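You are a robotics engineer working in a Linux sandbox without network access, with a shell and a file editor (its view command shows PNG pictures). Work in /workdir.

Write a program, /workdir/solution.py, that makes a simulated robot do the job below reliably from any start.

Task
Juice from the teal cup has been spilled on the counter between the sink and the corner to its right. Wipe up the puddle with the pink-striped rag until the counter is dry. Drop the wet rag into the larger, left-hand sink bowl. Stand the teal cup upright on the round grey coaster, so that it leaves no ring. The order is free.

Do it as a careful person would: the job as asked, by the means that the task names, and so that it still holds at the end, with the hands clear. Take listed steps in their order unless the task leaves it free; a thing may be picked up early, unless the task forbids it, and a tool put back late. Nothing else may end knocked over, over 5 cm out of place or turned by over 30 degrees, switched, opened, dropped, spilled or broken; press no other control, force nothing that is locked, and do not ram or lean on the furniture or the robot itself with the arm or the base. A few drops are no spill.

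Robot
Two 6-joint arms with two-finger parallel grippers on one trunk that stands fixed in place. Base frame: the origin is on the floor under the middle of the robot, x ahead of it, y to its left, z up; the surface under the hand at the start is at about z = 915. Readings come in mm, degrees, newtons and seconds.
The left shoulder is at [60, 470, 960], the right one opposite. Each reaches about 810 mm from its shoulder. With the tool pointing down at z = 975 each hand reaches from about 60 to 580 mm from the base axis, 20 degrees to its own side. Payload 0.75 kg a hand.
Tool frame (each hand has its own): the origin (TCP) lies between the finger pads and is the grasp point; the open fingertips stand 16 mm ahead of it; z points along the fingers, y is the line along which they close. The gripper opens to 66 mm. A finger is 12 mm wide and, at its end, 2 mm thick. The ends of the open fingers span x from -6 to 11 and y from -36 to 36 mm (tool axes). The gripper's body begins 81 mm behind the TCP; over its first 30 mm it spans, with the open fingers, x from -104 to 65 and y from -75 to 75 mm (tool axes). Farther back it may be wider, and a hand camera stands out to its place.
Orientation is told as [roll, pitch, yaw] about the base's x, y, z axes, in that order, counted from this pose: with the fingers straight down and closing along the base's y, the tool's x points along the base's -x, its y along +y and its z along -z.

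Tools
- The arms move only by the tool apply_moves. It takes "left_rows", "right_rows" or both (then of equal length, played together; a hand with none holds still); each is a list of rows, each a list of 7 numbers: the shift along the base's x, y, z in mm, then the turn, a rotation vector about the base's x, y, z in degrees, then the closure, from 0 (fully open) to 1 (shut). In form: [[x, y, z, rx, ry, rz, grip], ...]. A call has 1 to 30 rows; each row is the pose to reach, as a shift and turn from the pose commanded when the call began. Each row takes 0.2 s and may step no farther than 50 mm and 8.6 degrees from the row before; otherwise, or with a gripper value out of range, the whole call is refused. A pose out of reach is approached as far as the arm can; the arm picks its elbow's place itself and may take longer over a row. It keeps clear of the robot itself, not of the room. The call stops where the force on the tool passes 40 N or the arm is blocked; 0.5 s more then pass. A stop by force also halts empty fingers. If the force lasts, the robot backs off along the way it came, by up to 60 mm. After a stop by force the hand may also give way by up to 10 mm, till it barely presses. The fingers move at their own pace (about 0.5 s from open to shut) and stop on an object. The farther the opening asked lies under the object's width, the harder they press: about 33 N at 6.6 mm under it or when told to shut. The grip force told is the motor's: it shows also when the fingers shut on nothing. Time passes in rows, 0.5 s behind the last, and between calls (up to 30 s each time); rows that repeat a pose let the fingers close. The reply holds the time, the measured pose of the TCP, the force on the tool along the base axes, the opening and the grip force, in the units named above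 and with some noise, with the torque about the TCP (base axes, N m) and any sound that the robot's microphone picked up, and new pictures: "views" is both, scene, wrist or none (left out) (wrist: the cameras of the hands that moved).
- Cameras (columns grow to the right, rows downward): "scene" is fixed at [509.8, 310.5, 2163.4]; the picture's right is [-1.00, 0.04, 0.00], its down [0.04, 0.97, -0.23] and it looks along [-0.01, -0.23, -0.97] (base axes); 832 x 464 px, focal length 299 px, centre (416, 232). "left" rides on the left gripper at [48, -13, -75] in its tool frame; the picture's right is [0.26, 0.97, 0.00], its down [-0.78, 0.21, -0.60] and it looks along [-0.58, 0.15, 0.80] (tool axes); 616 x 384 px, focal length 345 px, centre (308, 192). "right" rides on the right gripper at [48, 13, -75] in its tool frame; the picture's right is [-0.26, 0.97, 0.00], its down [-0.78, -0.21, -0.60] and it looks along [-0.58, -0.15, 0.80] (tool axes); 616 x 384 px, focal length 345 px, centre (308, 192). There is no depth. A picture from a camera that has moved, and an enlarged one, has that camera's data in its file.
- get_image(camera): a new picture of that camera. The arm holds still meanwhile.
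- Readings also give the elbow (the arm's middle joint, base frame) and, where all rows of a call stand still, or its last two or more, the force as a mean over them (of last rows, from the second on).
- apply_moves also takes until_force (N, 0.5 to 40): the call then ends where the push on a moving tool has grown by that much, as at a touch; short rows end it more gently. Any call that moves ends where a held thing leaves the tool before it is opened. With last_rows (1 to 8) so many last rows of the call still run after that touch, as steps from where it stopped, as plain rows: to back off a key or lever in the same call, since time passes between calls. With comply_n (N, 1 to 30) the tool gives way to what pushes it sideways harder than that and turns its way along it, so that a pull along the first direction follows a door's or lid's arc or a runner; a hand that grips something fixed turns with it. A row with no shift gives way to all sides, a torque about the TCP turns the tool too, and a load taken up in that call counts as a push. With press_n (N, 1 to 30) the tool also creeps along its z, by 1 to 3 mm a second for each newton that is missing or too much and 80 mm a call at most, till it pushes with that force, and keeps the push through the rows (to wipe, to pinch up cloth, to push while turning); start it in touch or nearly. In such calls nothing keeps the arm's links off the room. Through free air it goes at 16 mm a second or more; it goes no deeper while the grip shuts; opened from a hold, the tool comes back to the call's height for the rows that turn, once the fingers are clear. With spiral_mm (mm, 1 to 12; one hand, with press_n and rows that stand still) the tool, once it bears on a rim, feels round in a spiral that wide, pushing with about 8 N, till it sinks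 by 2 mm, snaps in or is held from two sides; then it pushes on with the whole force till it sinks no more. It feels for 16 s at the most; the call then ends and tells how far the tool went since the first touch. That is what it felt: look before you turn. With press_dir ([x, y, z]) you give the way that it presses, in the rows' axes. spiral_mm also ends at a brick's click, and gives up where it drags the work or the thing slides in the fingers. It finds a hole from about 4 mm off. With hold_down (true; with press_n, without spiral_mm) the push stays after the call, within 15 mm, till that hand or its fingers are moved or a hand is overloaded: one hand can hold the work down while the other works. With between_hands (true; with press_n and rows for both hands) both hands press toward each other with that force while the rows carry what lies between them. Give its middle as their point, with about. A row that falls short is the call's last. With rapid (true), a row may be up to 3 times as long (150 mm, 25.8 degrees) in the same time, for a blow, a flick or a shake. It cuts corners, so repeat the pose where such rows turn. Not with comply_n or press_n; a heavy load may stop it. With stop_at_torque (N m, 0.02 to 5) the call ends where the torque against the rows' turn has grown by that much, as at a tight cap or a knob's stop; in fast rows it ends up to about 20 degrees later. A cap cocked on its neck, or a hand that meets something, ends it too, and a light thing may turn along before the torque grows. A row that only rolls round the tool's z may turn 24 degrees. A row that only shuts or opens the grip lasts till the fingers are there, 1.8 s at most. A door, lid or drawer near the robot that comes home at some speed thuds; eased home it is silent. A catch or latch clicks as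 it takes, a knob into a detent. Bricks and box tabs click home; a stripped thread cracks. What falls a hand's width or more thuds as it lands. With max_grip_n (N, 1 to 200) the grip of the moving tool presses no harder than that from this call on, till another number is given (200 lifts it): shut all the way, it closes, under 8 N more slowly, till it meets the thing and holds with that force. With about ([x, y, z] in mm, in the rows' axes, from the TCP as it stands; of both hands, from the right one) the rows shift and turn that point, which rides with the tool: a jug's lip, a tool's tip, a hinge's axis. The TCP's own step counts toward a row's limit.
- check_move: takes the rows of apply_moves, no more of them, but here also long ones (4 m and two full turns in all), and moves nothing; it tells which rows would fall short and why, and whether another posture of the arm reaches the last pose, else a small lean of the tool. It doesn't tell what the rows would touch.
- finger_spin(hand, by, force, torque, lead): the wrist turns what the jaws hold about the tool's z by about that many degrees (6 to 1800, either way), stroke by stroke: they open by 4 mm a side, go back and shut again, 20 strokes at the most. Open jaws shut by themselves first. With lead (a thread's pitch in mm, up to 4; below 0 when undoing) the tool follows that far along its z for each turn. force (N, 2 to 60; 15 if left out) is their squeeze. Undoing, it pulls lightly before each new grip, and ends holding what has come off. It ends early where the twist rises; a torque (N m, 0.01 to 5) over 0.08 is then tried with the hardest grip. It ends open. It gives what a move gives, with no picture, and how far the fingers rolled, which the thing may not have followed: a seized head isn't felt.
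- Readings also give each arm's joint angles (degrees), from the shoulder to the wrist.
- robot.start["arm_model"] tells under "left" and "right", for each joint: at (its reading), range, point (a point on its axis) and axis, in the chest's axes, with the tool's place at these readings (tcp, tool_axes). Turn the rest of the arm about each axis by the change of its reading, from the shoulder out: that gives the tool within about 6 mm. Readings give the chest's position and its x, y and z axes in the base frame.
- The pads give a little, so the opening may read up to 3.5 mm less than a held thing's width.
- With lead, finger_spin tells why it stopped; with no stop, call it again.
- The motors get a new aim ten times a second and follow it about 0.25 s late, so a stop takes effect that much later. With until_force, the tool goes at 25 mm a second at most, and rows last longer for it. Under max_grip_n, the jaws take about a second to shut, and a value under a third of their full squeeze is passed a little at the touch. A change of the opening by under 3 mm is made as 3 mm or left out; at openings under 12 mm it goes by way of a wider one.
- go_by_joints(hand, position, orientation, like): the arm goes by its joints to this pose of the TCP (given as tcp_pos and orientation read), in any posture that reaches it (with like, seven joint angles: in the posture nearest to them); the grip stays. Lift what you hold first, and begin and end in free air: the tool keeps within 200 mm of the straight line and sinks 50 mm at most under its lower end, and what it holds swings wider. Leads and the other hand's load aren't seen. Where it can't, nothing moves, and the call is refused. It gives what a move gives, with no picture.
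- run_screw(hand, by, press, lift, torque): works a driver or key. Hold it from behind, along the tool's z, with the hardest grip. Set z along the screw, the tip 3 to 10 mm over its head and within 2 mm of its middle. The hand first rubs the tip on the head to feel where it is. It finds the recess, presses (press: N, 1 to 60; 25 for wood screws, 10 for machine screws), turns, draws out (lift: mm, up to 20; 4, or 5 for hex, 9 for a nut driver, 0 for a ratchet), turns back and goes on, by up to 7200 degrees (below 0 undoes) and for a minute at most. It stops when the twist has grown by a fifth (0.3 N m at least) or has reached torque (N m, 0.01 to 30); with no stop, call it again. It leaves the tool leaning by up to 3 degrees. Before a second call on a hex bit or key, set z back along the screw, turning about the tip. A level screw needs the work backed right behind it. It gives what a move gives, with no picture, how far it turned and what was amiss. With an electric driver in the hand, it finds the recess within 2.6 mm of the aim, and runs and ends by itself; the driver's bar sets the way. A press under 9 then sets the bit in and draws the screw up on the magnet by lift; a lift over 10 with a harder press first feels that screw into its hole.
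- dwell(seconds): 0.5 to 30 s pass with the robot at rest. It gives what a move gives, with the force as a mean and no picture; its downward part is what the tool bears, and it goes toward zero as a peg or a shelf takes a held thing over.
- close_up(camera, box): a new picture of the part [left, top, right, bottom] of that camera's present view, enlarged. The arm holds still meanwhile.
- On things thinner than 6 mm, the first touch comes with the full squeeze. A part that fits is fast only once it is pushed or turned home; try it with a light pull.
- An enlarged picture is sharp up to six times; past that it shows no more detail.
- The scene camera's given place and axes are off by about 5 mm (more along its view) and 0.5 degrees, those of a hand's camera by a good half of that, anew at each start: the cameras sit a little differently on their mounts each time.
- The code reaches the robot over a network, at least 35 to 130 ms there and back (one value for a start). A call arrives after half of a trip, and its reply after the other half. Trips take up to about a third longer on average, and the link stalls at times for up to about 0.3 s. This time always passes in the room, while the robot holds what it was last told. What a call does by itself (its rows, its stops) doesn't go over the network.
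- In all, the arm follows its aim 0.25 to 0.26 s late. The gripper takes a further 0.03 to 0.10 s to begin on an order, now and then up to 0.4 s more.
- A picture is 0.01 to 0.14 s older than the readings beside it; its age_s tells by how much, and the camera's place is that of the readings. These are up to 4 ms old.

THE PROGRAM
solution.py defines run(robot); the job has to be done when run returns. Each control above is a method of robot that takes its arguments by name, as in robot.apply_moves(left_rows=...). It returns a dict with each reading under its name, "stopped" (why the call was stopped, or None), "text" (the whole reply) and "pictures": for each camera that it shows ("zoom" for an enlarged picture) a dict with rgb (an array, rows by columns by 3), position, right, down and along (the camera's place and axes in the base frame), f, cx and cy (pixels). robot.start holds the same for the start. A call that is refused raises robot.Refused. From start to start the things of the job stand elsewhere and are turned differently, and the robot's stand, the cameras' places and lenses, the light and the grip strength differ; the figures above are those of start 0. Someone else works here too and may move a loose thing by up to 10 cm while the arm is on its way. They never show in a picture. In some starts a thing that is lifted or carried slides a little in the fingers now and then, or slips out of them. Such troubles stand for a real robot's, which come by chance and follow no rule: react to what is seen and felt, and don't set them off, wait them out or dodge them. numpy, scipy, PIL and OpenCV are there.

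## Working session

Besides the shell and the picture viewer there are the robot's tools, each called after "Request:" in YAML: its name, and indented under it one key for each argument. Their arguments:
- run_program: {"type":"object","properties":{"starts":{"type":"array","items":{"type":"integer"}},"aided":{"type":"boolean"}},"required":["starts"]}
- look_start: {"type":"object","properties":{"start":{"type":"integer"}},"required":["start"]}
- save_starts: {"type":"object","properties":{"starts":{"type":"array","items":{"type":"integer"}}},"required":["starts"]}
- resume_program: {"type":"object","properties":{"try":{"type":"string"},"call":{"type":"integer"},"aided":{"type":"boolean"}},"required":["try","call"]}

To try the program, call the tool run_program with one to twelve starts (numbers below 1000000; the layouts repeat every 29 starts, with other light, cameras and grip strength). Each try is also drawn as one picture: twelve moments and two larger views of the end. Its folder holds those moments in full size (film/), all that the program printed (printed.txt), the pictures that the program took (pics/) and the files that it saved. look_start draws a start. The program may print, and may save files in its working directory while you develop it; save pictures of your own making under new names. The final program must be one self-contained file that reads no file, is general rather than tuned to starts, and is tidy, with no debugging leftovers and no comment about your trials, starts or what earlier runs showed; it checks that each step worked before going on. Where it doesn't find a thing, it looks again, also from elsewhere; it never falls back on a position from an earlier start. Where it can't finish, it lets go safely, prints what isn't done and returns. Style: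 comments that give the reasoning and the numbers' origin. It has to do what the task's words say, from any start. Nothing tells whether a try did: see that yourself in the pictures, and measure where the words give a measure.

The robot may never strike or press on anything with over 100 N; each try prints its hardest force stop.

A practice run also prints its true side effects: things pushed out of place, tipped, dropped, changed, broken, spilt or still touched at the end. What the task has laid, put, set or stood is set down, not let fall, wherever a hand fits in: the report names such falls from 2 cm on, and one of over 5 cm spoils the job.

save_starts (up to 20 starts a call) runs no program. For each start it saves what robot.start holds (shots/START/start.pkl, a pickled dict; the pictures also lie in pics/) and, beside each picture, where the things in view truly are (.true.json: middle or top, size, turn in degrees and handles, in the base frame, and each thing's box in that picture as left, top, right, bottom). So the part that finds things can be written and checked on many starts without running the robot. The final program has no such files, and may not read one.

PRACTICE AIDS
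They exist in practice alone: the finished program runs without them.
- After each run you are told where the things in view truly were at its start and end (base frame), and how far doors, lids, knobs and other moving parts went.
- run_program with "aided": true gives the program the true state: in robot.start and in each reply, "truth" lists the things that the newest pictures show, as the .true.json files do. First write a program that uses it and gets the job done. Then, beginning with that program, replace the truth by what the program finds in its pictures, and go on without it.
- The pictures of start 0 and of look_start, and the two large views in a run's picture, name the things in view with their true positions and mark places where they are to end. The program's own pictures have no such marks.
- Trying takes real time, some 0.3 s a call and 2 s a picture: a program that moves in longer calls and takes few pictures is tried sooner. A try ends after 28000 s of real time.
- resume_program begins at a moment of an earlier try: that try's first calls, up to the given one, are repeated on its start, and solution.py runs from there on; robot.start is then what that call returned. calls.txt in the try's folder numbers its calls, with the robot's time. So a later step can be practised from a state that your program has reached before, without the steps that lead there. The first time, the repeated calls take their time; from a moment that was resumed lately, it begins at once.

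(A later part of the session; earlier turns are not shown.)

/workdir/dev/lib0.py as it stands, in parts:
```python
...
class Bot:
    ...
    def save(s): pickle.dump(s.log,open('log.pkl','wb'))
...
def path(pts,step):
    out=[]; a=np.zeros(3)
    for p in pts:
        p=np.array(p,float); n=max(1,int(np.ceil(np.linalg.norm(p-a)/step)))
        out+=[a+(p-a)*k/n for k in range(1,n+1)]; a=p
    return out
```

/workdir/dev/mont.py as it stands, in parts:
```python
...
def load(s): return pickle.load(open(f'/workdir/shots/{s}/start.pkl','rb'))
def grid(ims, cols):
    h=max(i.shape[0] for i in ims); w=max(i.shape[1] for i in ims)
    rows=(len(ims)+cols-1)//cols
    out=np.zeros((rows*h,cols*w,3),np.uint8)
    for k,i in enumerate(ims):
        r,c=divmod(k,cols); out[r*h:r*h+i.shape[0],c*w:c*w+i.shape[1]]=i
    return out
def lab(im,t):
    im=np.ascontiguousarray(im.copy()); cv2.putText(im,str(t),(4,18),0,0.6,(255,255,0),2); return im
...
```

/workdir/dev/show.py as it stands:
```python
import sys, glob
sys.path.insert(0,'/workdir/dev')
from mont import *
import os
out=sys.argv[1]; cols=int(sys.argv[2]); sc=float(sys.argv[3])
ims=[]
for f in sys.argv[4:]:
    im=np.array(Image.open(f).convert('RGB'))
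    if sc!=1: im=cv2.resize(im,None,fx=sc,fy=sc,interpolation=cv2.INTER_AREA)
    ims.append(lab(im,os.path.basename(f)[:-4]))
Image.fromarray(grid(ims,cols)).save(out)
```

```bash
cd /workdir && cut -c1-200 runs/009_start0/notes.txt | sed 's/F \[.*\]//' ; echo; grep -E 'cup|coaster|grasp' runs/009_start2/notes.txt | cut -c1-160 | head -60
```

```text
1 3.2 left 13 goal [  60.2  230.2 1150.     0.     0.   -60. ] at [  61.3  234.2 1153.6    0.    -0.4  -59.5] open 65.90   
2 5.8 right 10 goal [  60.2 -229.8 1150.     0.     0.    60. ] at [  61.4 -232.  1150.6    0.2   -0.2   59.9] open 65.90   
5 5.8    peak find_sink 4.00 [632. 536.] 1.07
5 5.8 found sink [632. 536. 915.] 1
5 5.8    peak find_puddle 1.50 [ 553.5 -357.5] 0.94
5 5.8 found puddle [ 553. -357.  915.] 2048
7 5.8    peak find_cup 1.50 [ 600. -560.] 0.51
7 5.8    peak find_cup 0.50 [ 600. -560.] 0.52
7 5.8 found upright cup [ 600. -560.  915.] 1
7 5.8    peak find_coaster 1.50 [ 376.5 -513.5] 1.63
7 5.8    peak find_coaster 0.50 [ 376.  -514.5] 1.68
7 5.8 found coaster [ 376.  -514.5  921. ] 1
8 5.8    peak find_cup 1.50 [ 600. -560.] 0.58
8 5.8    peak find_cup 0.50 [ 600.  -559.5] 0.58
8 5.8 cup [ 600.  -559.5  915. ] coaster [ 376.  -514.5  921. ] off 228.48 handle -180.00
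9 11.4 right 17 goal [ 550.  -559.5 1090.    -1.1   -5.9    0. ] at [ 549.5 -556.4 1087.9   -0.7   -5.6    0.4] open 65.90   
10 11.4 right look 37 error [-10.3   3.2  -3.5   0.    1.6   2.4]
10 11.4    peak find_cup 1.50 [ 598.5 -561. ] 0.59
10 11.4    peak find_cup 0.50 [ 598. -561.] 0.60
10 11.4 hand sees cup [ 598. -561.  915.]
11 13.6 right 7 goal [ 580.4 -591.5 1041.   -12.   -20.8  -30. ] at [ 581.6 -590.4 1021.9  -11.5  -18.7  -29.4] open 46.00   
12 13.6 right look None error [-10.3   3.2  -3.5   0.    1.6   2.4]
12 13.6    peak find_cup 1.50 [ 550.  -598.5] 0.35
12 13.6    peak find_cup 0.50 [ 549.5 -599. ] 0.35
12 13.6 hand sees cup [ 549.5 -599.   915. ]
13 15.0 right 3 goal [ 531.9 -629.5 1041.     0.    -0.   -30. ] at [ 529.6 -630.2 1048.3   -0.6   -0.8  -30.6] open 46.00   
14 15.0 right look 55 error [-9.4  5.6 -2.6  0.   1.8  2.2]
14 15.0    peak find_cup 1.50 [ 549.5 -597.5] 0.31
14 15.0    peak find_cup 0.50 [ 549.  -597.5] 0.31
14 15.0 hand sees cup [ 549.  -597.5  915. ]
14 15.0 grasp (-30, -1, 0)
15 16.2 right 2 goal [ 531.4 -628.  1024.     0.     0.   -30. ] at [ 532.2 -629.  1020.5   -0.     0.4  -30.2] open 46.00   
16 17.3 right 3 goal [ 531.4 -628.   985.     0.     0.   -30. ] at [ 531.8 -628.8  976.1    0.3    1.3  -30.3] open 46.00   
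17 18.1 right 1 goal [ 531.4 -628.   985.     0.     0.   -30. ] at [ 530.9 -627.9  983.9    0.2   -0.2  -29.9] open 46.00   
18 18.1 right look 24 error [-9.6  6.1 -3.2 -0.2  1.9  2.4]
19 19.9 right 4 goal [ 530.9 -627.4  983.8   -0.2    0.   -29.7] at [ 530.7 -626.6  983.3   -0.     0.   -29.5] open 3.40   
20 21.0 right 3 goal [ 531.4 -628.  1005.3    0.     0.   -30. ] at [ 530.5 -627.8 1005.6   -0.    -0.3  -29.6] open 3.40   
21 21.0 right look None error [-9.6  6.1 -3.2 -0.2  1.9  2.4]
22 22.7 right 5 goal [ 444.9 -586.5 1005.3    0.     0.   -30. ] at [ 446.5 -588.  1009.    -0.1    0.1  -30.1] open 3.40   
23 24.3 right 5 goal [ 358.4 -545.  1005.3    0.     0.   -30. ] at [ 358.7 -545.  1016.4   -0.4   -0.5  -30.1] open 3.40   
24 24.3 right look None error [-9.6  6.1 -3.2 -0.2  1.9  2.4]
25 25.3 right 2 goal [ 358.4 -545.  1000.3    0.     0.   -30. ] at [ 356.7 -544.1 1002.7   -0.2   -0.8  -30. ] open 3.40   
26 26.3 right 2 goal [ 358.4 -545.   994.3    0.     0.   -30. ] at [ 356.8 -545.1  999.8   -0.1   -1.1  -30. ] open 3.40   
27 27.1 right 1 goal [ 358.4 -545.   994.3    0.     0.   -30. ] at [ 357.3 -545.4  994.4    0.    -0.1  -30. ] open 3.40   
28 27.1 right look None error [-9.6  6.1 -3.2 -0.2  1.9  2.4]
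29 29.1 right 7 goal [ 357.8 -545.2  994.3    0.    -0.1  -30. ] at [ 357.8 -545.9  993.6   -0.1   -0.3  -29.9] open 3.40 } 
30 30.5 right 3 goal [ 357.8 -545.9  993.6   -0.1   -0.3  -29.9] at [ 358.9 -546.2  993.6   -0.2   -0.4  -29.9] open 33.40   
31 31.7 right 3 goal [ 358.9 -546.2 1047.    -0.2   -0.4  -29.9] at [ 359.3 -546.1 1034.2    0.3    1.3  -29.8] open 33.40   
32 35.0 right 14 goal [  60.2 -229.8 1150.     0.     0.    60. ] at [  61.3 -229.5 1153.8    0.6   -0.    59.3] open 65.90   
34 35.0    peak find_cup 1.50 [ 375.  -516.5] 0.45
34 35.0    peak find_cup 0.50 [ 375.  -516.5] 0.45
34 35.0 found upright cup [ 375.  -516.5  915. ] 1
34 35.0    peak find_coaster 1.50 [ 375.  -513.5] 1.21
34 35.0    peak find_coaster 0.50 [ 375.5 -514. ] 1.29
34 35.0 found coaster [ 375.5 -514.   921. ] 1
35 35.0    peak find_cup 1.50 [ 375. -515.] 0.55
35 35.0    peak find_cup 0.50 [ 373.5 -515.5] 0.54
35 35.0    peak find_coaster 1.50 [ 376. -515.] 1.45
35 35.0    peak find_coaster 0.50 [ 376.  -514.5] 1.51
35 35.0 cup [ 373.5 -515.5  921. ] coaster [ 376.  -514.5  921. ] off 2.69 handle -170.00
38 35.0 found rag [ 474.1 -142.7  921. ] 6929
39 40.0 right 13 goal [ 454.4 -157.5 1051.     1.9   -2.4   38.4] at [ 454.3 -156.3 1049.     2.    -2.4   38.9] open 65.90   
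40 40.0 right look 54 error [-5.9 -2.9 -2.9 -1.   1.1  2.2]
40 40.0 pinch [ 474. -142.  921.] seen (4008, np.float64(1.0))
41 41.6 right 4 goal [ 474.  -142.   964.     0.     0.    38.4] at [ 475.7 -144.3  968.7    0.3   -0.    38.4] open 65.90   
42 42.5 right 2 goal [ 474.  -142.   949.     0.     0.    38.4] at [ 474.8 -143.2  950.     0.3   -0.    38.4] open 65.90   
43 44.5 right 7 goal [ 474.4 -142.6  949.5    0.2   -0.    38.4] at [ 474.5 -142.9  931.3    0.4   -0.1   38.4] open 65.90 } 
44 51.0 right 6 goal [ 474.5 -142.9  931.3    0.4   -0.1   38.4] at [ 474.5 -141.8  930.9    0.6   -0.5   38.5] open 8.40 } 
45 53.2 right 8 goal [ 454.4 -157.5 1115.     9.3  -11.8   38.4] at [ 459.5 -153.4 1086.9    7.3   -9.4   38.6] open 8.20   
46 56.0 right 10 goal [ 533.  -252.5 1100.   -11.5  -16.4   90. ] at [ 529.7 -253.  1106.6  -10.5  -15.6   89.7] open 4.80   
47 57.9 right 7 goal [ 553.  -302.5  963.   -11.5  -16.4   90. ] at [ 551.1 -301.6  954.6  -11.2  -14.7   90.3] open 4.80   
48 59.5 right 5 goal [ 552.1 -302.   958.8  -11.3  -15.5   90.1] at [ 550.8 -302.4  943.4  -11.1  -15.1   90.2] open 4.80 } 
49 64.5 right 22 goal [ 580.5 -376.2  943.4  -11.5  -16.4   90. ] at [ 583.8 -367.6  935.5  -10.4  -19.1   90.6] open 4.80 } 
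50 69.4 right 22 goal [ 528.1 -324.5  943.4  -11.5  -16.4   90. ] at [ 527.4 -327.   935.5  -11.1  -18.4   90.2] open 4.80 } 
51 71.0 right 5 goal [ 553.  -302.5  943.4  -11.5  -16.4   90. ] at [ 562.5 -311.5  934.8  -11.3  -19.4   89.6] open 4.80 } 
52 72.6 right 5 goal [ 533.  -282.5 1100.   -11.5  -16.4   90. ] at [ 524.2 -275.4 1082.1  -11.2  -14.3   89.9] open 4.80   
53 74.9 right 9 goal [ 422.   -64.  1115.    17.9  -16.    48.3] at [ 421.6  -59.8 1089.2   15.7  -14.    49.3] open 4.60   
53 74.9 margin 114.40
54 74.9 wet 0 
55 77.4 right 9 goal [ 447. -104. 1105.   35.    0.   90.] at [ 447.8 -100.  1101.7   35.4    1.3   88.8] open 4.60   
56 80.8 left 14 goal [ 447.    21.6 1083.6  -75.    -0.   -90. ] at [ 443.3   20.5 1077.   -74.3    0.5  -89.8] open 65.90   
57 82.0 left 3 goal [ 447.   -46.  1065.5  -75.    -0.   -90. ] at [ 446.7  -45.6 1062.5  -75.1    0.6  -90.2] open 65.90   
58 82.0 left look None error [-5.9 -2.9 -2.9  0.   0.   0. ]

8 8.2    peak find_cup 1.50 [ 514.5 -557. ] 0.55
8 8.2    peak find_cup 0.50 [ 514.5 -557.5] 0.55
8 8.2 found upright cup [ 514.5 -557.5  915. ] 1
8 8.2    peak find_coaster 1.50 [ 468.  -372.5] 1.75
8 8.2    peak find_coaster 0.50 [ 468.5 -373. ] 1.78
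8 8.2 found coaster [ 468.5 -373.   921. ] 1
9 8.2    peak find_cup 1.50 [ 514.5 -557.5] 0.59
9 8.2    peak find_cup 0.50 [ 515.5 -559. ] 0.59
9 8.2 cup [ 515.5 -559.   915. ] coaster [ 468.5 -373.   921. ] off 191.85 handle 0.00
11 13.5    peak find_cup 1.50 [ 514.  -557.5] 0.61
11 13.5    peak find_cup 0.50 [ 515.  -557.5] 0.62
11 13.5 hand sees cup [ 515.  -557.5  915. ]
13 16.6    peak find_cup 1.50 [ 515. -559.] 0.28
13 16.6    peak find_cup 0.50 [ 514. -558.] 0.30
13 16.6 hand sees cup [ 514. -558.  915.]
13 16.6 grasp (-75, -1, 0)
34 39.3    peak find_cup 1.50 [ 462. -377.] 0.64
34 39.3    peak find_cup 0.50 [ 463. -377.] 0.65
34 39.3 found upright cup [ 463. -377.  915.] 1
34 39.3    peak find_coaster 1.50 [ 468.  -372.5] 1.58
34 39.3    peak find_coaster 0.50 [ 468. -373.] 1.61
34 39.3 found coaster [ 468. -373.  921.] 1
35 39.3    peak find_cup 1.50 [ 461.5 -375.5] 0.67
35 39.3    peak find_cup 0.50 [ 461.5 -374.5] 0.66
35 39.3    peak find_coaster 1.50 [ 468.5 -372.5] 1.69
35 39.3    peak find_coaster 0.50 [ 468.  -372.5] 1.73
35 39.3 cup [ 461.5 -374.5  921. ] coaster [ 468.  -372.5  921. ] off 6.80 handle 5.00
37 43.0    peak find_cup 1.50 [ 461.5 -373. ] 0.66
37 43.0    peak find_cup 0.50 [ 461.  -373.5] 0.66
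37 43.0 hand sees cup [ 461.  -373.5  921. ]
39 44.7    peak find_cup 1.50 [ 461.  -376.5] 0.33
39 44.7    peak find_cup 0.50 [ 460.5 -376. ] 0.34
39 44.7 hand sees cup [ 460.5 -376.   921. ]
39 44.7 grasp (-30, -1, 0)
59 64.2    peak find_cup 1.50 [ 462.  -378.5] 0.64
59 64.2    peak find_cup 0.50 [ 463.  -377.5] 0.66
59 64.2 found upright cup [ 463.  -377.5  915. ] 1
59 64.2    peak find_coaster 1.50 [ 468.  -372.5] 1.70
59 64.2    peak find_coaster 0.50 [ 468.5 -372.5] 1.72
59 64.2 found coaster [ 468.5 -372.5  921. ] 1
60 64.2    peak find_cup 1.50 [ 461.5 -374.5] 0.66
60 64.2    peak find_cup 0.50 [ 461.5 -374.5] 0.66
60 64.2    peak find_coaster 1.50 [ 469. -372.] 1.78
60 64.2    peak find_coaster 0.50 [ 468.5 -372.5] 1.81
60 64.2 cup [ 461.5 -374.5  921. ] coaster [ 468.5 -372.5  921. ] off 7.28 handle -5.00
62 67.9    peak find_cup 1.50 [ 460.  -374.5] 0.69
62 67.9    peak find_cup 0.50 [ 460.5 -374.5] 0.69
62 67.9 hand sees cup [ 460.5 -374.5  921. ]
64 69.6    peak find_cup 1.50 [ 460.5 -376. ] 0.34
64 69.6    peak find_cup 0.50 [ 460.5 -376.5] 0.35
64 69.6 hand sees cup [ 460.5 -376.5  921. ]
64 69.6 grasp (-30, -1, 0)
84 89.2    peak find_cup 1.50 [ 462.  -378.5] 0.64
84 89.2    peak find_cup 0.50 [ 463. -378.] 0.65
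84 89.2 found upright cup [ 463. -378.  915.] 1
84 89.2    peak find_coaster 1.50 [ 468.  -372.5] 1.77
84 89.2    peak find_coaster 0.50 [ 468.  -372.5] 1.78
84 89.2 found coaster [ 468.  -372.5  921. ] 1
85 89.2    peak find_cup 1.50 [ 461.5 -375. ] 0.67
85 89.2    peak find_cup 0.50 [ 461.5 -375. ] 0.66
```

```bash
cd /workdir && sed 's/F \[.*\]//' runs/009_start2/notes.txt | grep -v peak | sed -n '8,62p' | cut -c1-150; cat > dev/pic.py <<'EOF'
# usage: pic.py run cols scale idx...   (idx into log.pkl)
import sys,pickle; sys.path.insert(0,'/workdir/dev')
from mont import *
L=pickle.load(open(f'/workdir/runs/{sys.argv[1]}/log.pkl','rb')); sc=float(sys.argv[3]); ims=[]
for i in map(int,sys.argv[4:]):
    for n,p in L[i][2].get('pictures',{}).items(): ims.append(lab(cv2.resize(p['rgb'],None,fx=sc,fy=sc,interpolation=cv2.INTER_AREA),f'{i} {n}'))
Image.fromarray(grid(ims,int(sys.argv[2]))).save('/workdir/dev/a.png')
EOF
python dev/pic.py 009_start2 3 0.8 11 13 18 21 24 29 35 39 44
```

```text
9 8.2 cup [ 515.5 -559.   915. ] coaster [ 468.5 -373.   921. ] off 191.85 handle 0.00
10 13.5 right 16 goal [ 465.5 -559.  1090.     0.     0.     0. ] at [ 462.9 -555.8 1089.9    0.9   -0.1    0.8] open 65.90   
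11 13.5 right look 86 error [ 10.2  18.8 -11.3   1.    1.2   3.6]
11 13.5 hand sees cup [ 515.  -557.5  915. ]
12 16.6 right 11 goal [ 481.  -566.6 1041.     0.     0.   -75. ] at [ 482.4 -568.  1046.5   -0.9   -0.2  -74.9] open 46.10   
13 16.6 right look 54 error [ 14.8  14.  -10.4   0.6   1.    3.4]
13 16.6 hand sees cup [ 514. -558.  915.]
13 16.6 grasp (-75, -1, 0)
14 17.9 right 2 goal [ 480.  -567.1 1024.     0.     0.   -75. ] at [ 482.  -570.4 1018.6   -0.4    1.1  -75.1] open 46.10   
15 19.1 right 3 goal [ 480.  -567.1  985.     0.     0.   -75. ] at [ 479.1 -569.1  980.9   -0.3    0.9  -75. ] open 46.10   
16 19.9 right 1 goal [ 480.  -567.1  985.     0.     0.   -75. ] at [ 479.8 -566.6  979.7    0.4    0.7  -75.2] open 46.10   
17 20.7 right 1 goal [ 480.  -567.1  985.     0.     0.   -75. ] at [ 480.2 -566.6  984.     0.1   -0.1  -75.2] open 46.10   
18 20.7 right look 29 error [ 14.5  14.7 -10.6   0.5   1.    3.5]
19 22.6 right 4 goal [ 479.8 -566.2  984.3   -0.1   -0.1  -75. ] at [ 480.2 -566.1  984.3   -0.2   -0.3  -75.1] open 5.30   
20 23.8 right 3 goal [ 480.  -567.1 1006.3    0.     0.   -75. ] at [ 478.9 -566.6 1000.2    0.3    0.5  -74.7] open 5.30   
21 24.6 right 1 goal [ 480.  -567.1 1006.3    0.     0.   -75. ] at [ 480.7 -567.3 1007.3    0.1    0.2  -74.9] open 5.30   
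22 24.6 right look None error [ 14.5  14.7 -10.6   0.5   1.    3.5]
23 26.4 right 5 goal [ 457.2 -474.6 1006.3    0.     0.   -75. ] at [ 461.8 -475.2 1012.    -0.5   -0.2  -75.1] open 5.30   
24 28.0 right 5 goal [ 434.5 -382.1 1006.3    0.     0.   -75. ] at [ 434.1 -381.6 1011.4   -1.1   -0.4  -74.9] open 5.30   
25 28.0 right look None error [ 14.5  14.7 -10.6   0.5   1.    3.5]
26 29.2 right 2 goal [ 434.5 -382.1 1001.3    0.     0.   -75. ] at [ 433.1 -380.8 1004.4   -0.2   -0.4  -75.1] open 5.30   
27 30.3 right 2 goal [ 434.5 -382.1  995.3    0.     0.   -75. ] at [ 433.5 -381.5  998.7    0.1   -0.6  -75.1] open 5.30   
28 30.3 right look None error [ 14.5  14.7 -10.6   0.5   1.    3.5]
29 32.4 right 7 goal [ 434.  -381.8  997.     0.    -0.3  -75.1] at [ 433.4 -381.9  990.8    0.2   -1.   -75.1] open 5.30 } 
30 33.9 right 3 goal [ 433.4 -381.9  990.8    0.2   -1.   -75.1] at [ 433.3 -381.7  990.8    0.2   -1.   -75.1] open 33.30   
31 35.1 right 3 goal [ 433.3 -381.7 1047.     0.2   -1.   -75.1] at [ 433.  -381.9 1038.9   -0.1    0.4  -75.1] open 33.30   
32 39.3 right 18 goal [  60.1 -230.  1150.     0.     0.    60. ] at [  61.4 -233.4 1158.8    0.5    1.6   59.4] open 65.90   
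34 39.3 found upright cup [ 463. -377.  915.] 1
34 39.3 found coaster [ 468. -373.  921.] 1
35 39.3 cup [ 461.5 -374.5  921. ] coaster [ 468.  -372.5  921. ] off 6.80 handle 5.00
36 43.0 right 11 goal [ 411.5 -374.5 1096.     0.     0.     0. ] at [ 403.2 -374.4 1099.4    0.9    1.     0.8] open 65.90   
37 43.0 right look 101 error [ 10.7  17.6 -11.   -0.2   1.2   3.3]
37 43.0 hand sees cup [ 461.  -373.5  921. ]
38 44.7 right 4 goal [ 443.4 -404.  1047.     0.     0.   -30. ] at [ 446.1 -402.5 1053.     0.3   -0.6  -29.5] open 46.10   
39 44.7 right look 95 error [12.5 15.3 -9.3  0.5  1.   3.6]
39 44.7 hand sees cup [ 460.5 -376.   921. ]
39 44.7 grasp (-30, -1, 0)
40 46.0 right 2 goal [ 442.9 -406.5 1030.    -0.     0.   -30. ] at [ 445.5 -405.8 1031.2    0.2    0.   -30.2] open 46.10   
41 47.2 right 3 goal [ 442.9 -406.5  991.     0.     0.   -30. ] at [ 442.1 -406.1  993.6    0.2   -0.4  -30.2] open 46.10   
42 47.2 right look 35 error [ 13.1  15.6 -10.2   0.2   1.    3.6]
43 49.1 right 4 goal [ 443.1 -406.   991.4   -0.2   -0.2  -30.1] at [ 443.4 -406.1  991.7   -0.2   -0.7  -30.3] open 5.00   
44 50.1 right 2 goal [ 442.9 -406.5 1007.7    0.     0.   -30. ] at [ 439.3 -406.7 1000.9   -0.4    1.   -29.9] open 5.00   
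45 50.9 right 1 goal [ 442.9 -406.5 1007.7   -0.     0.   -30. ] at [ 442.1 -406.4 1005.2   -0.1    0.4  -29.9] open 5.00   
46 50.9 right look None error [ 13.1  15.6 -10.2   0.2   1.    3.6]
47 51.9 right 1 goal [ 446.6 -404.8 1007.7    0.     0.   -30. ] at [ 446.  -406.1 1009.     0.2   -0.2  -29.9] open 5.00   
48 52.9 right 2 goal [ 443.1 -397.4 1007.7    0.     0.   -45. ] at [ 445.3 -397.7 1008.5    0.    -0.1  -44.8] open 5.00   
49 52.9 right look None error [ 13.1  15.6 -10.2   0.2   1.    3.6]
50 53.9 right 1 goal [ 443.1 -397.4 1002.7    0.     0.   -45. ] at [ 445.2 -398.  1005.2   -0.2   -0.3  -45.3] open 5.00   
51 54.7 right 1 goal [ 443.1 -397.4 1002.7    0.     0.   -45. ] at [ 443.5 -397.7 1000.4   -0.2    0.   -45.1] open 5.00   
52 55.5 right 1 goal [ 443.1 -397.4  996.7    0.     0.   -45. ] at [ 442.9 -396.9  996.3   -0.1   -0.   -45. ] open 5.00   
53 55.5 right look None error [ 13.1  15.6 -10.2   0.2   1.    3.6]
54 57.6 right 7 goal [ 443.  -397.1  996.5   -0.1   -0.   -45. ] at [ 442.1 -397.   991.9   -0.1   -0.   -45. ] open 5.00 } 
55 59.1 right 3 goal [ 442.1 -397.   991.9   -0.1   -0.   -45. ] at [ 442.  -396.5  992.1   -0.1   -0.   -44.9] open 33.00   
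56 60.3 right 3 goal [ 442.  -396.5 1047.    -0.1   -0.   -44.9] at [ 443.1 -395.4 1040.    -0.2    1.   -44.9] open 33.00   
57 64.2 right 15 goal [  60.1 -230.  1150.     0.     0.    60. ] at [  58.9 -230.8 1156.6    0.9    0.9   59.8] open 65.90   
```

View /workdir/dev/a.png

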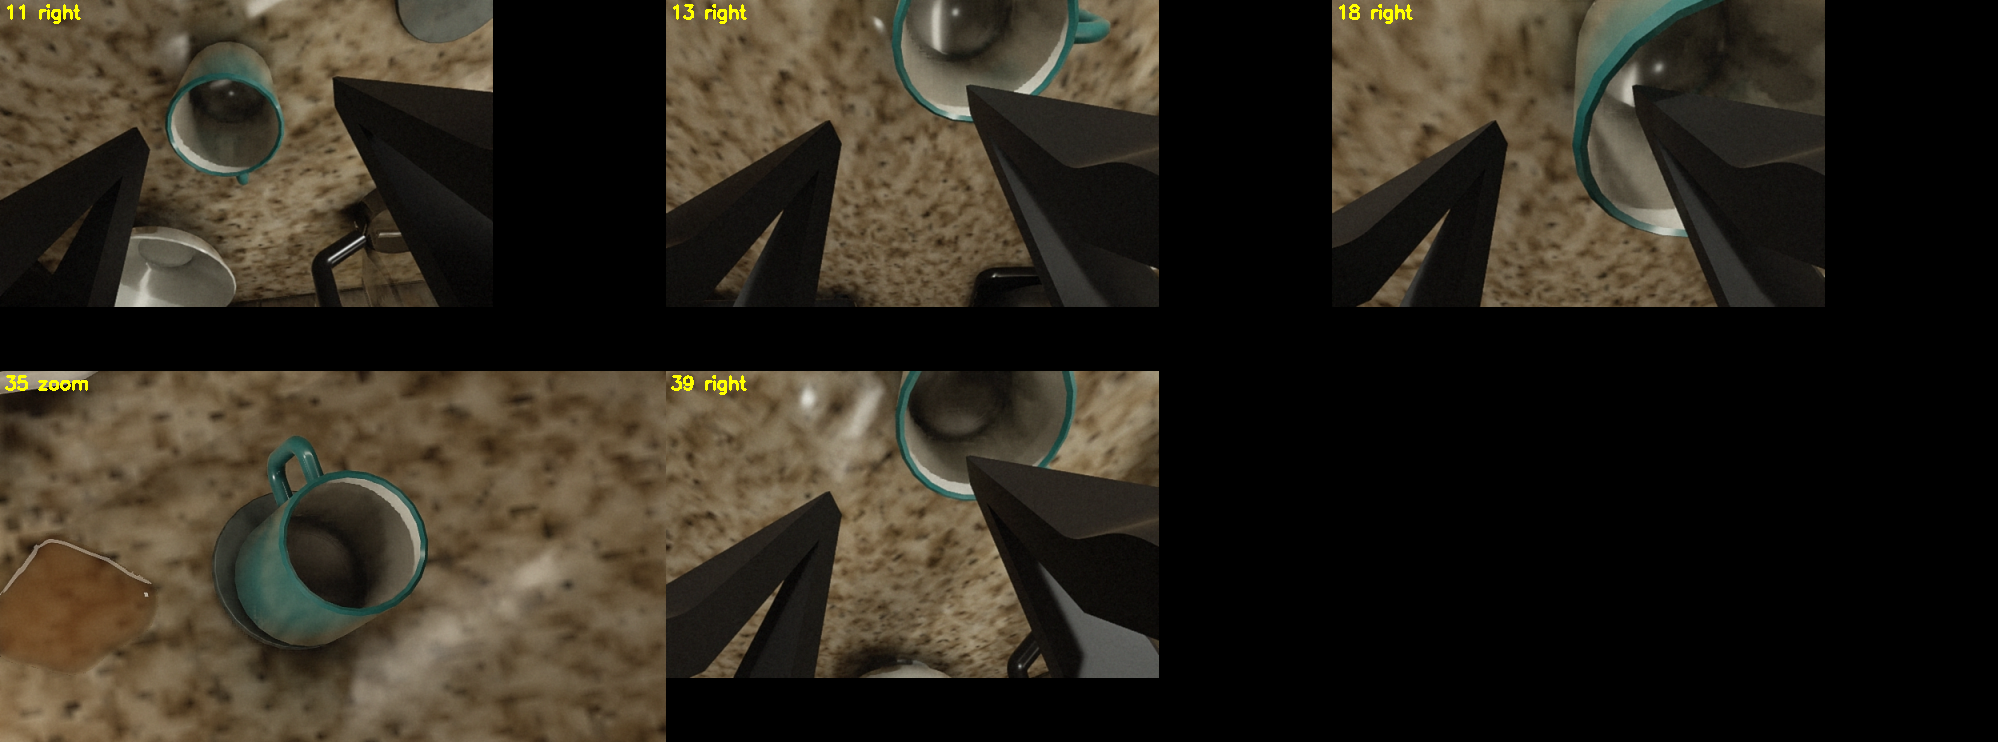

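```bash
cd /workdir && sed 's/F \[.*\]//' runs/009_start7/notes.txt | grep -E 'grasp|coaster \[.*off|look|sees|wet|margin' | cut -c1-130; python dev/pic.py 009_start2 3 0.7 22 25 28; mv dev/a.png dev/b.png; python dev/pic.py 009_start0 3 0.7 21 28 58; python dev/show.py dev/a.png 1 1 dev/b.png dev/a.png
```

```text
8 6.1 cup [ 484.5 -496.   915. ] coaster [ 372.  -446.5  921. ] off 122.91 handle -70.00
10 11.0 right look 57 error [ 2.3  3.5 -3.2  3.8 -1.5  1.9]
10 11.0 hand sees cup [ 484.5 -495.   915. ]
12 13.8 right look 57 error [ 2.3  0.7 -3.7  4.2 -1.8  1.7]
12 13.8 hand sees cup [ 484.  -496.5  915. ]
12 13.8 grasp (-60, -1, 0)
15 16.3 right look 29 error [ 1.3  0.5 -1.3  4.5 -1.6  1.1]
19 20.6 right look None error [ 1.3  0.5 -1.3  4.5 -1.6  1.1]
22 23.6 right look None error [ 1.3  0.5 -1.3  4.5 -1.6  1.1]
26 26.4 right look None error [ 1.3  0.5 -1.3  4.5 -1.6  1.1]
33 35.4 cup [ 369. -437.  921.] coaster [ 369. -445.  921.] off 8.00 handle -65.00
35 39.0 right look 178 error [ 1.2  6.  -3.7  4.2 -0.4  2. ]
35 39.0 hand sees cup [ 368.5 -436.   921. ]
37 40.5 right look 76 error [ 0.4  4.9 -3.4  4.2 -0.1  1.3]
37 40.5 hand sees cup [ 368. -435.  921.]
37 40.5 grasp (0, 1, 0)
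40 43.0 right look 35 error [ 0.1  4.3 -3.   4.2 -0.2  0.6]
44 46.7 right look None error [ 0.1  4.3 -3.   4.2 -0.2  0.6]
47 48.7 right look None error [ 0.1  4.3 -3.   4.2 -0.2  0.6]
49 50.0 right look None error [ 0.1  4.3 -3.   4.2 -0.2  0.6]
56 57.9 cup [ 361.5 -448.   921. ] coaster [ 370.5 -447.5  921. ] off 9.01 handle -70.00
58 61.5 right look 189 error [ 1.9  5.6 -3.9  4.1 -0.6  2. ]
58 61.5 hand sees cup [ 361. -447.  921.]
60 63.1 right look 89 error [ 0.4  5.  -3.   4.2 -0.3  1.3]
60 63.1 hand sees cup [ 360.5 -446.   921. ]
60 63.1 grasp (0, 1, 0)
63 65.6 right look 36 error [ 0.1  4.  -3.2  4.3 -0.5  0.7]
67 69.4 right look None error [ 0.1  4.  -3.2  4.3 -0.5  0.7]
70 71.2 right look None error [ 0.1  4.  -3.2  4.3 -0.5  0.7]
74 74.0 right look None error [ 0.1  4.  -3.2  4.3 -0.5  0.7]
81 81.8 cup [ 370.5 -448.5  921. ] coaster [ 371. -448.  921.] off 0.71 handle -75.00
86 86.5 right look 52 error [-3.5  0.4 -2.2  3.3  2.3  2.4]
99 118.1 margin 177.40
100 118.1 wet 0 
105 126.3 left look None error [-3.5  0.4 -2.2  0.   0.   0. ]
```

View /workdir/dev/a.png

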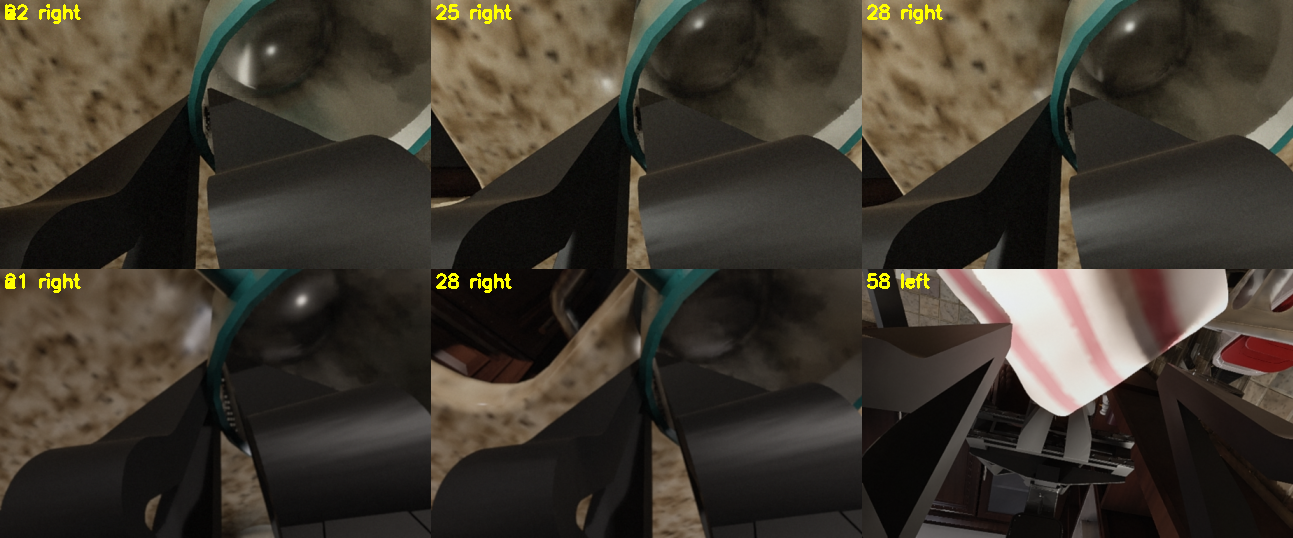

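```bash
cd /workdir && sed 's/F \[.*\]//' runs/009_start7/notes.txt | grep -v peak | awk '$1>=40 && $1<=52 || $1>=63 && $1<=77' | cut -c1-140; python dev/pic.py 009_start7 4 0.7 15 19 22 26 40 44 47 49 63 67 70 74
```

```text
40 43.0 right look 35 error [ 0.1  4.3 -3.   4.2 -0.2  0.6]
41 44.9 right 4 goal [ 368.5 -400.   992.1    0.1   -0.4   -0.7] at [ 369.2 -400.3  991.5    0.1   -0.5   -0.7] open 3.60   
42 45.9 right 2 goal [ 368.  -399.8 1007.5    0.    -0.     0. ] at [ 367.3 -399.3 1000.7   -0.2    0.5   -0.5] open 3.60   
43 46.7 right 1 goal [ 368.  -399.8 1007.5    0.     0.     0. ] at [ 368.1 -399.2 1005.8    0.1    0.7    0.5] open 3.60   
44 46.7 right look None error [ 0.1  4.3 -3.   4.2 -0.2  0.6]
45 47.8 right 1 goal [ 368.5 -404.8 1007.5    0.     0.     0. ] at [ 369.  -403.1 1006.3   -0.     0.7    0. ] open 3.60   
46 48.7 right 1 goal [ 369.  -409.8 1007.5    0.     0.     0. ] at [ 369.9 -409.  1006.4   -0.     0.8    0.1] open 3.60   
47 48.7 right look None error [ 0.1  4.3 -3.   4.2 -0.2  0.6]
48 50.0 right 3 goal [ 369.  -409.8  996.5    0.     0.     0. ] at [ 369.7 -410.   996.4    0.2    0.4    0.1] open 3.60   
49 50.0 right look None error [ 0.1  4.3 -3.   4.2 -0.2  0.6]
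50 52.2 right 7 goal [ 369.4 -409.9  996.4    0.1    0.2    0.1] at [ 369.3 -410.3  991.7    0.3   -0.1    0.2] open 3.60 } 
51 53.6 right 3 goal [ 369.3 -410.3  991.7    0.3   -0.1    0.2] at [ 370.  -410.3  989.8    0.3   -0.4    0.2] open 32.60   
52 54.9 right 3 goal [ 370.  -410.3 1047.     0.3   -0.4    0.2] at [ 370.1 -410.7 1039.1    0.1    0.1    0.1] open 32.60   
63 65.6 right look 36 error [ 0.1  4.  -3.2  4.3 -0.5  0.7]
64 67.4 right 4 goal [ 360.7 -411.1  991.5    0.2   -0.4   -0.6] at [ 361.4 -410.8  990.4    0.2   -0.4   -0.4] open 3.40   
65 68.6 right 2 goal [ 360.5 -410.8 1006.4    0.     0.     0. ] at [ 358.9 -411.3  999.8   -0.1    0.9   -0.1] open 3.40   
66 69.4 right 1 goal [ 360.5 -410.8 1006.4    0.     0.     0. ] at [ 360.5 -410.6 1002.9   -0.1    0.6    0. ] open 3.40   
67 69.4 right look None error [ 0.1  4.  -3.2  4.3 -0.5  0.7]
68 70.3 right 1 goal [ 365.5 -411.5 1006.4    0.     0.     0. ] at [ 364.2 -409.9 1009.3    0.1   -0.2   -0.1] open 3.40   
69 71.2 right 1 goal [ 370.5 -412.2 1006.4    0.     0.     0. ] at [ 369.1 -411.9 1009.1    0.1   -0.1   -0.1] open 3.40   
70 71.2 right look None error [ 0.1  4.  -3.2  4.3 -0.5  0.7]
71 72.1 right 1 goal [ 370.5 -412.2 1001.4    0.     0.     0. ] at [ 373.2 -412.2 1005.2    0.2   -0.6   -0.2] open 3.40   
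72 73.0 right 1 goal [ 370.5 -412.2 1001.4    0.     0.     0. ] at [ 371.1 -413.  1000.5    0.1   -0.2    0.3] open 3.40   
73 74.0 right 2 goal [ 370.5 -412.2  995.4    0.     0.     0. ] at [ 371.3 -413.3  994.2   -0.2   -0.1    0.3] open 3.40   
74 74.0 right look None error [ 0.1  4.  -3.2  4.3 -0.5  0.7]
75 76.1 right 7 goal [ 370.9 -412.8  994.8   -0.1   -0.     0.1] at [ 371.4 -412.4  990.7   -0.1   -0.2    0.3] open 3.40 } 
76 77.5 right 3 goal [ 371.4 -412.4  990.7   -0.1   -0.2    0.3] at [ 371.3 -412.4  989.8   -0.1   -0.1    0.3] open 33.30   
77 78.8 right 3 goal [ 371.3 -412.4 1047.    -0.1   -0.1    0.3] at [ 372.1 -413.  1034.9   -0.6    1.9    0.3] open 33.30   
```

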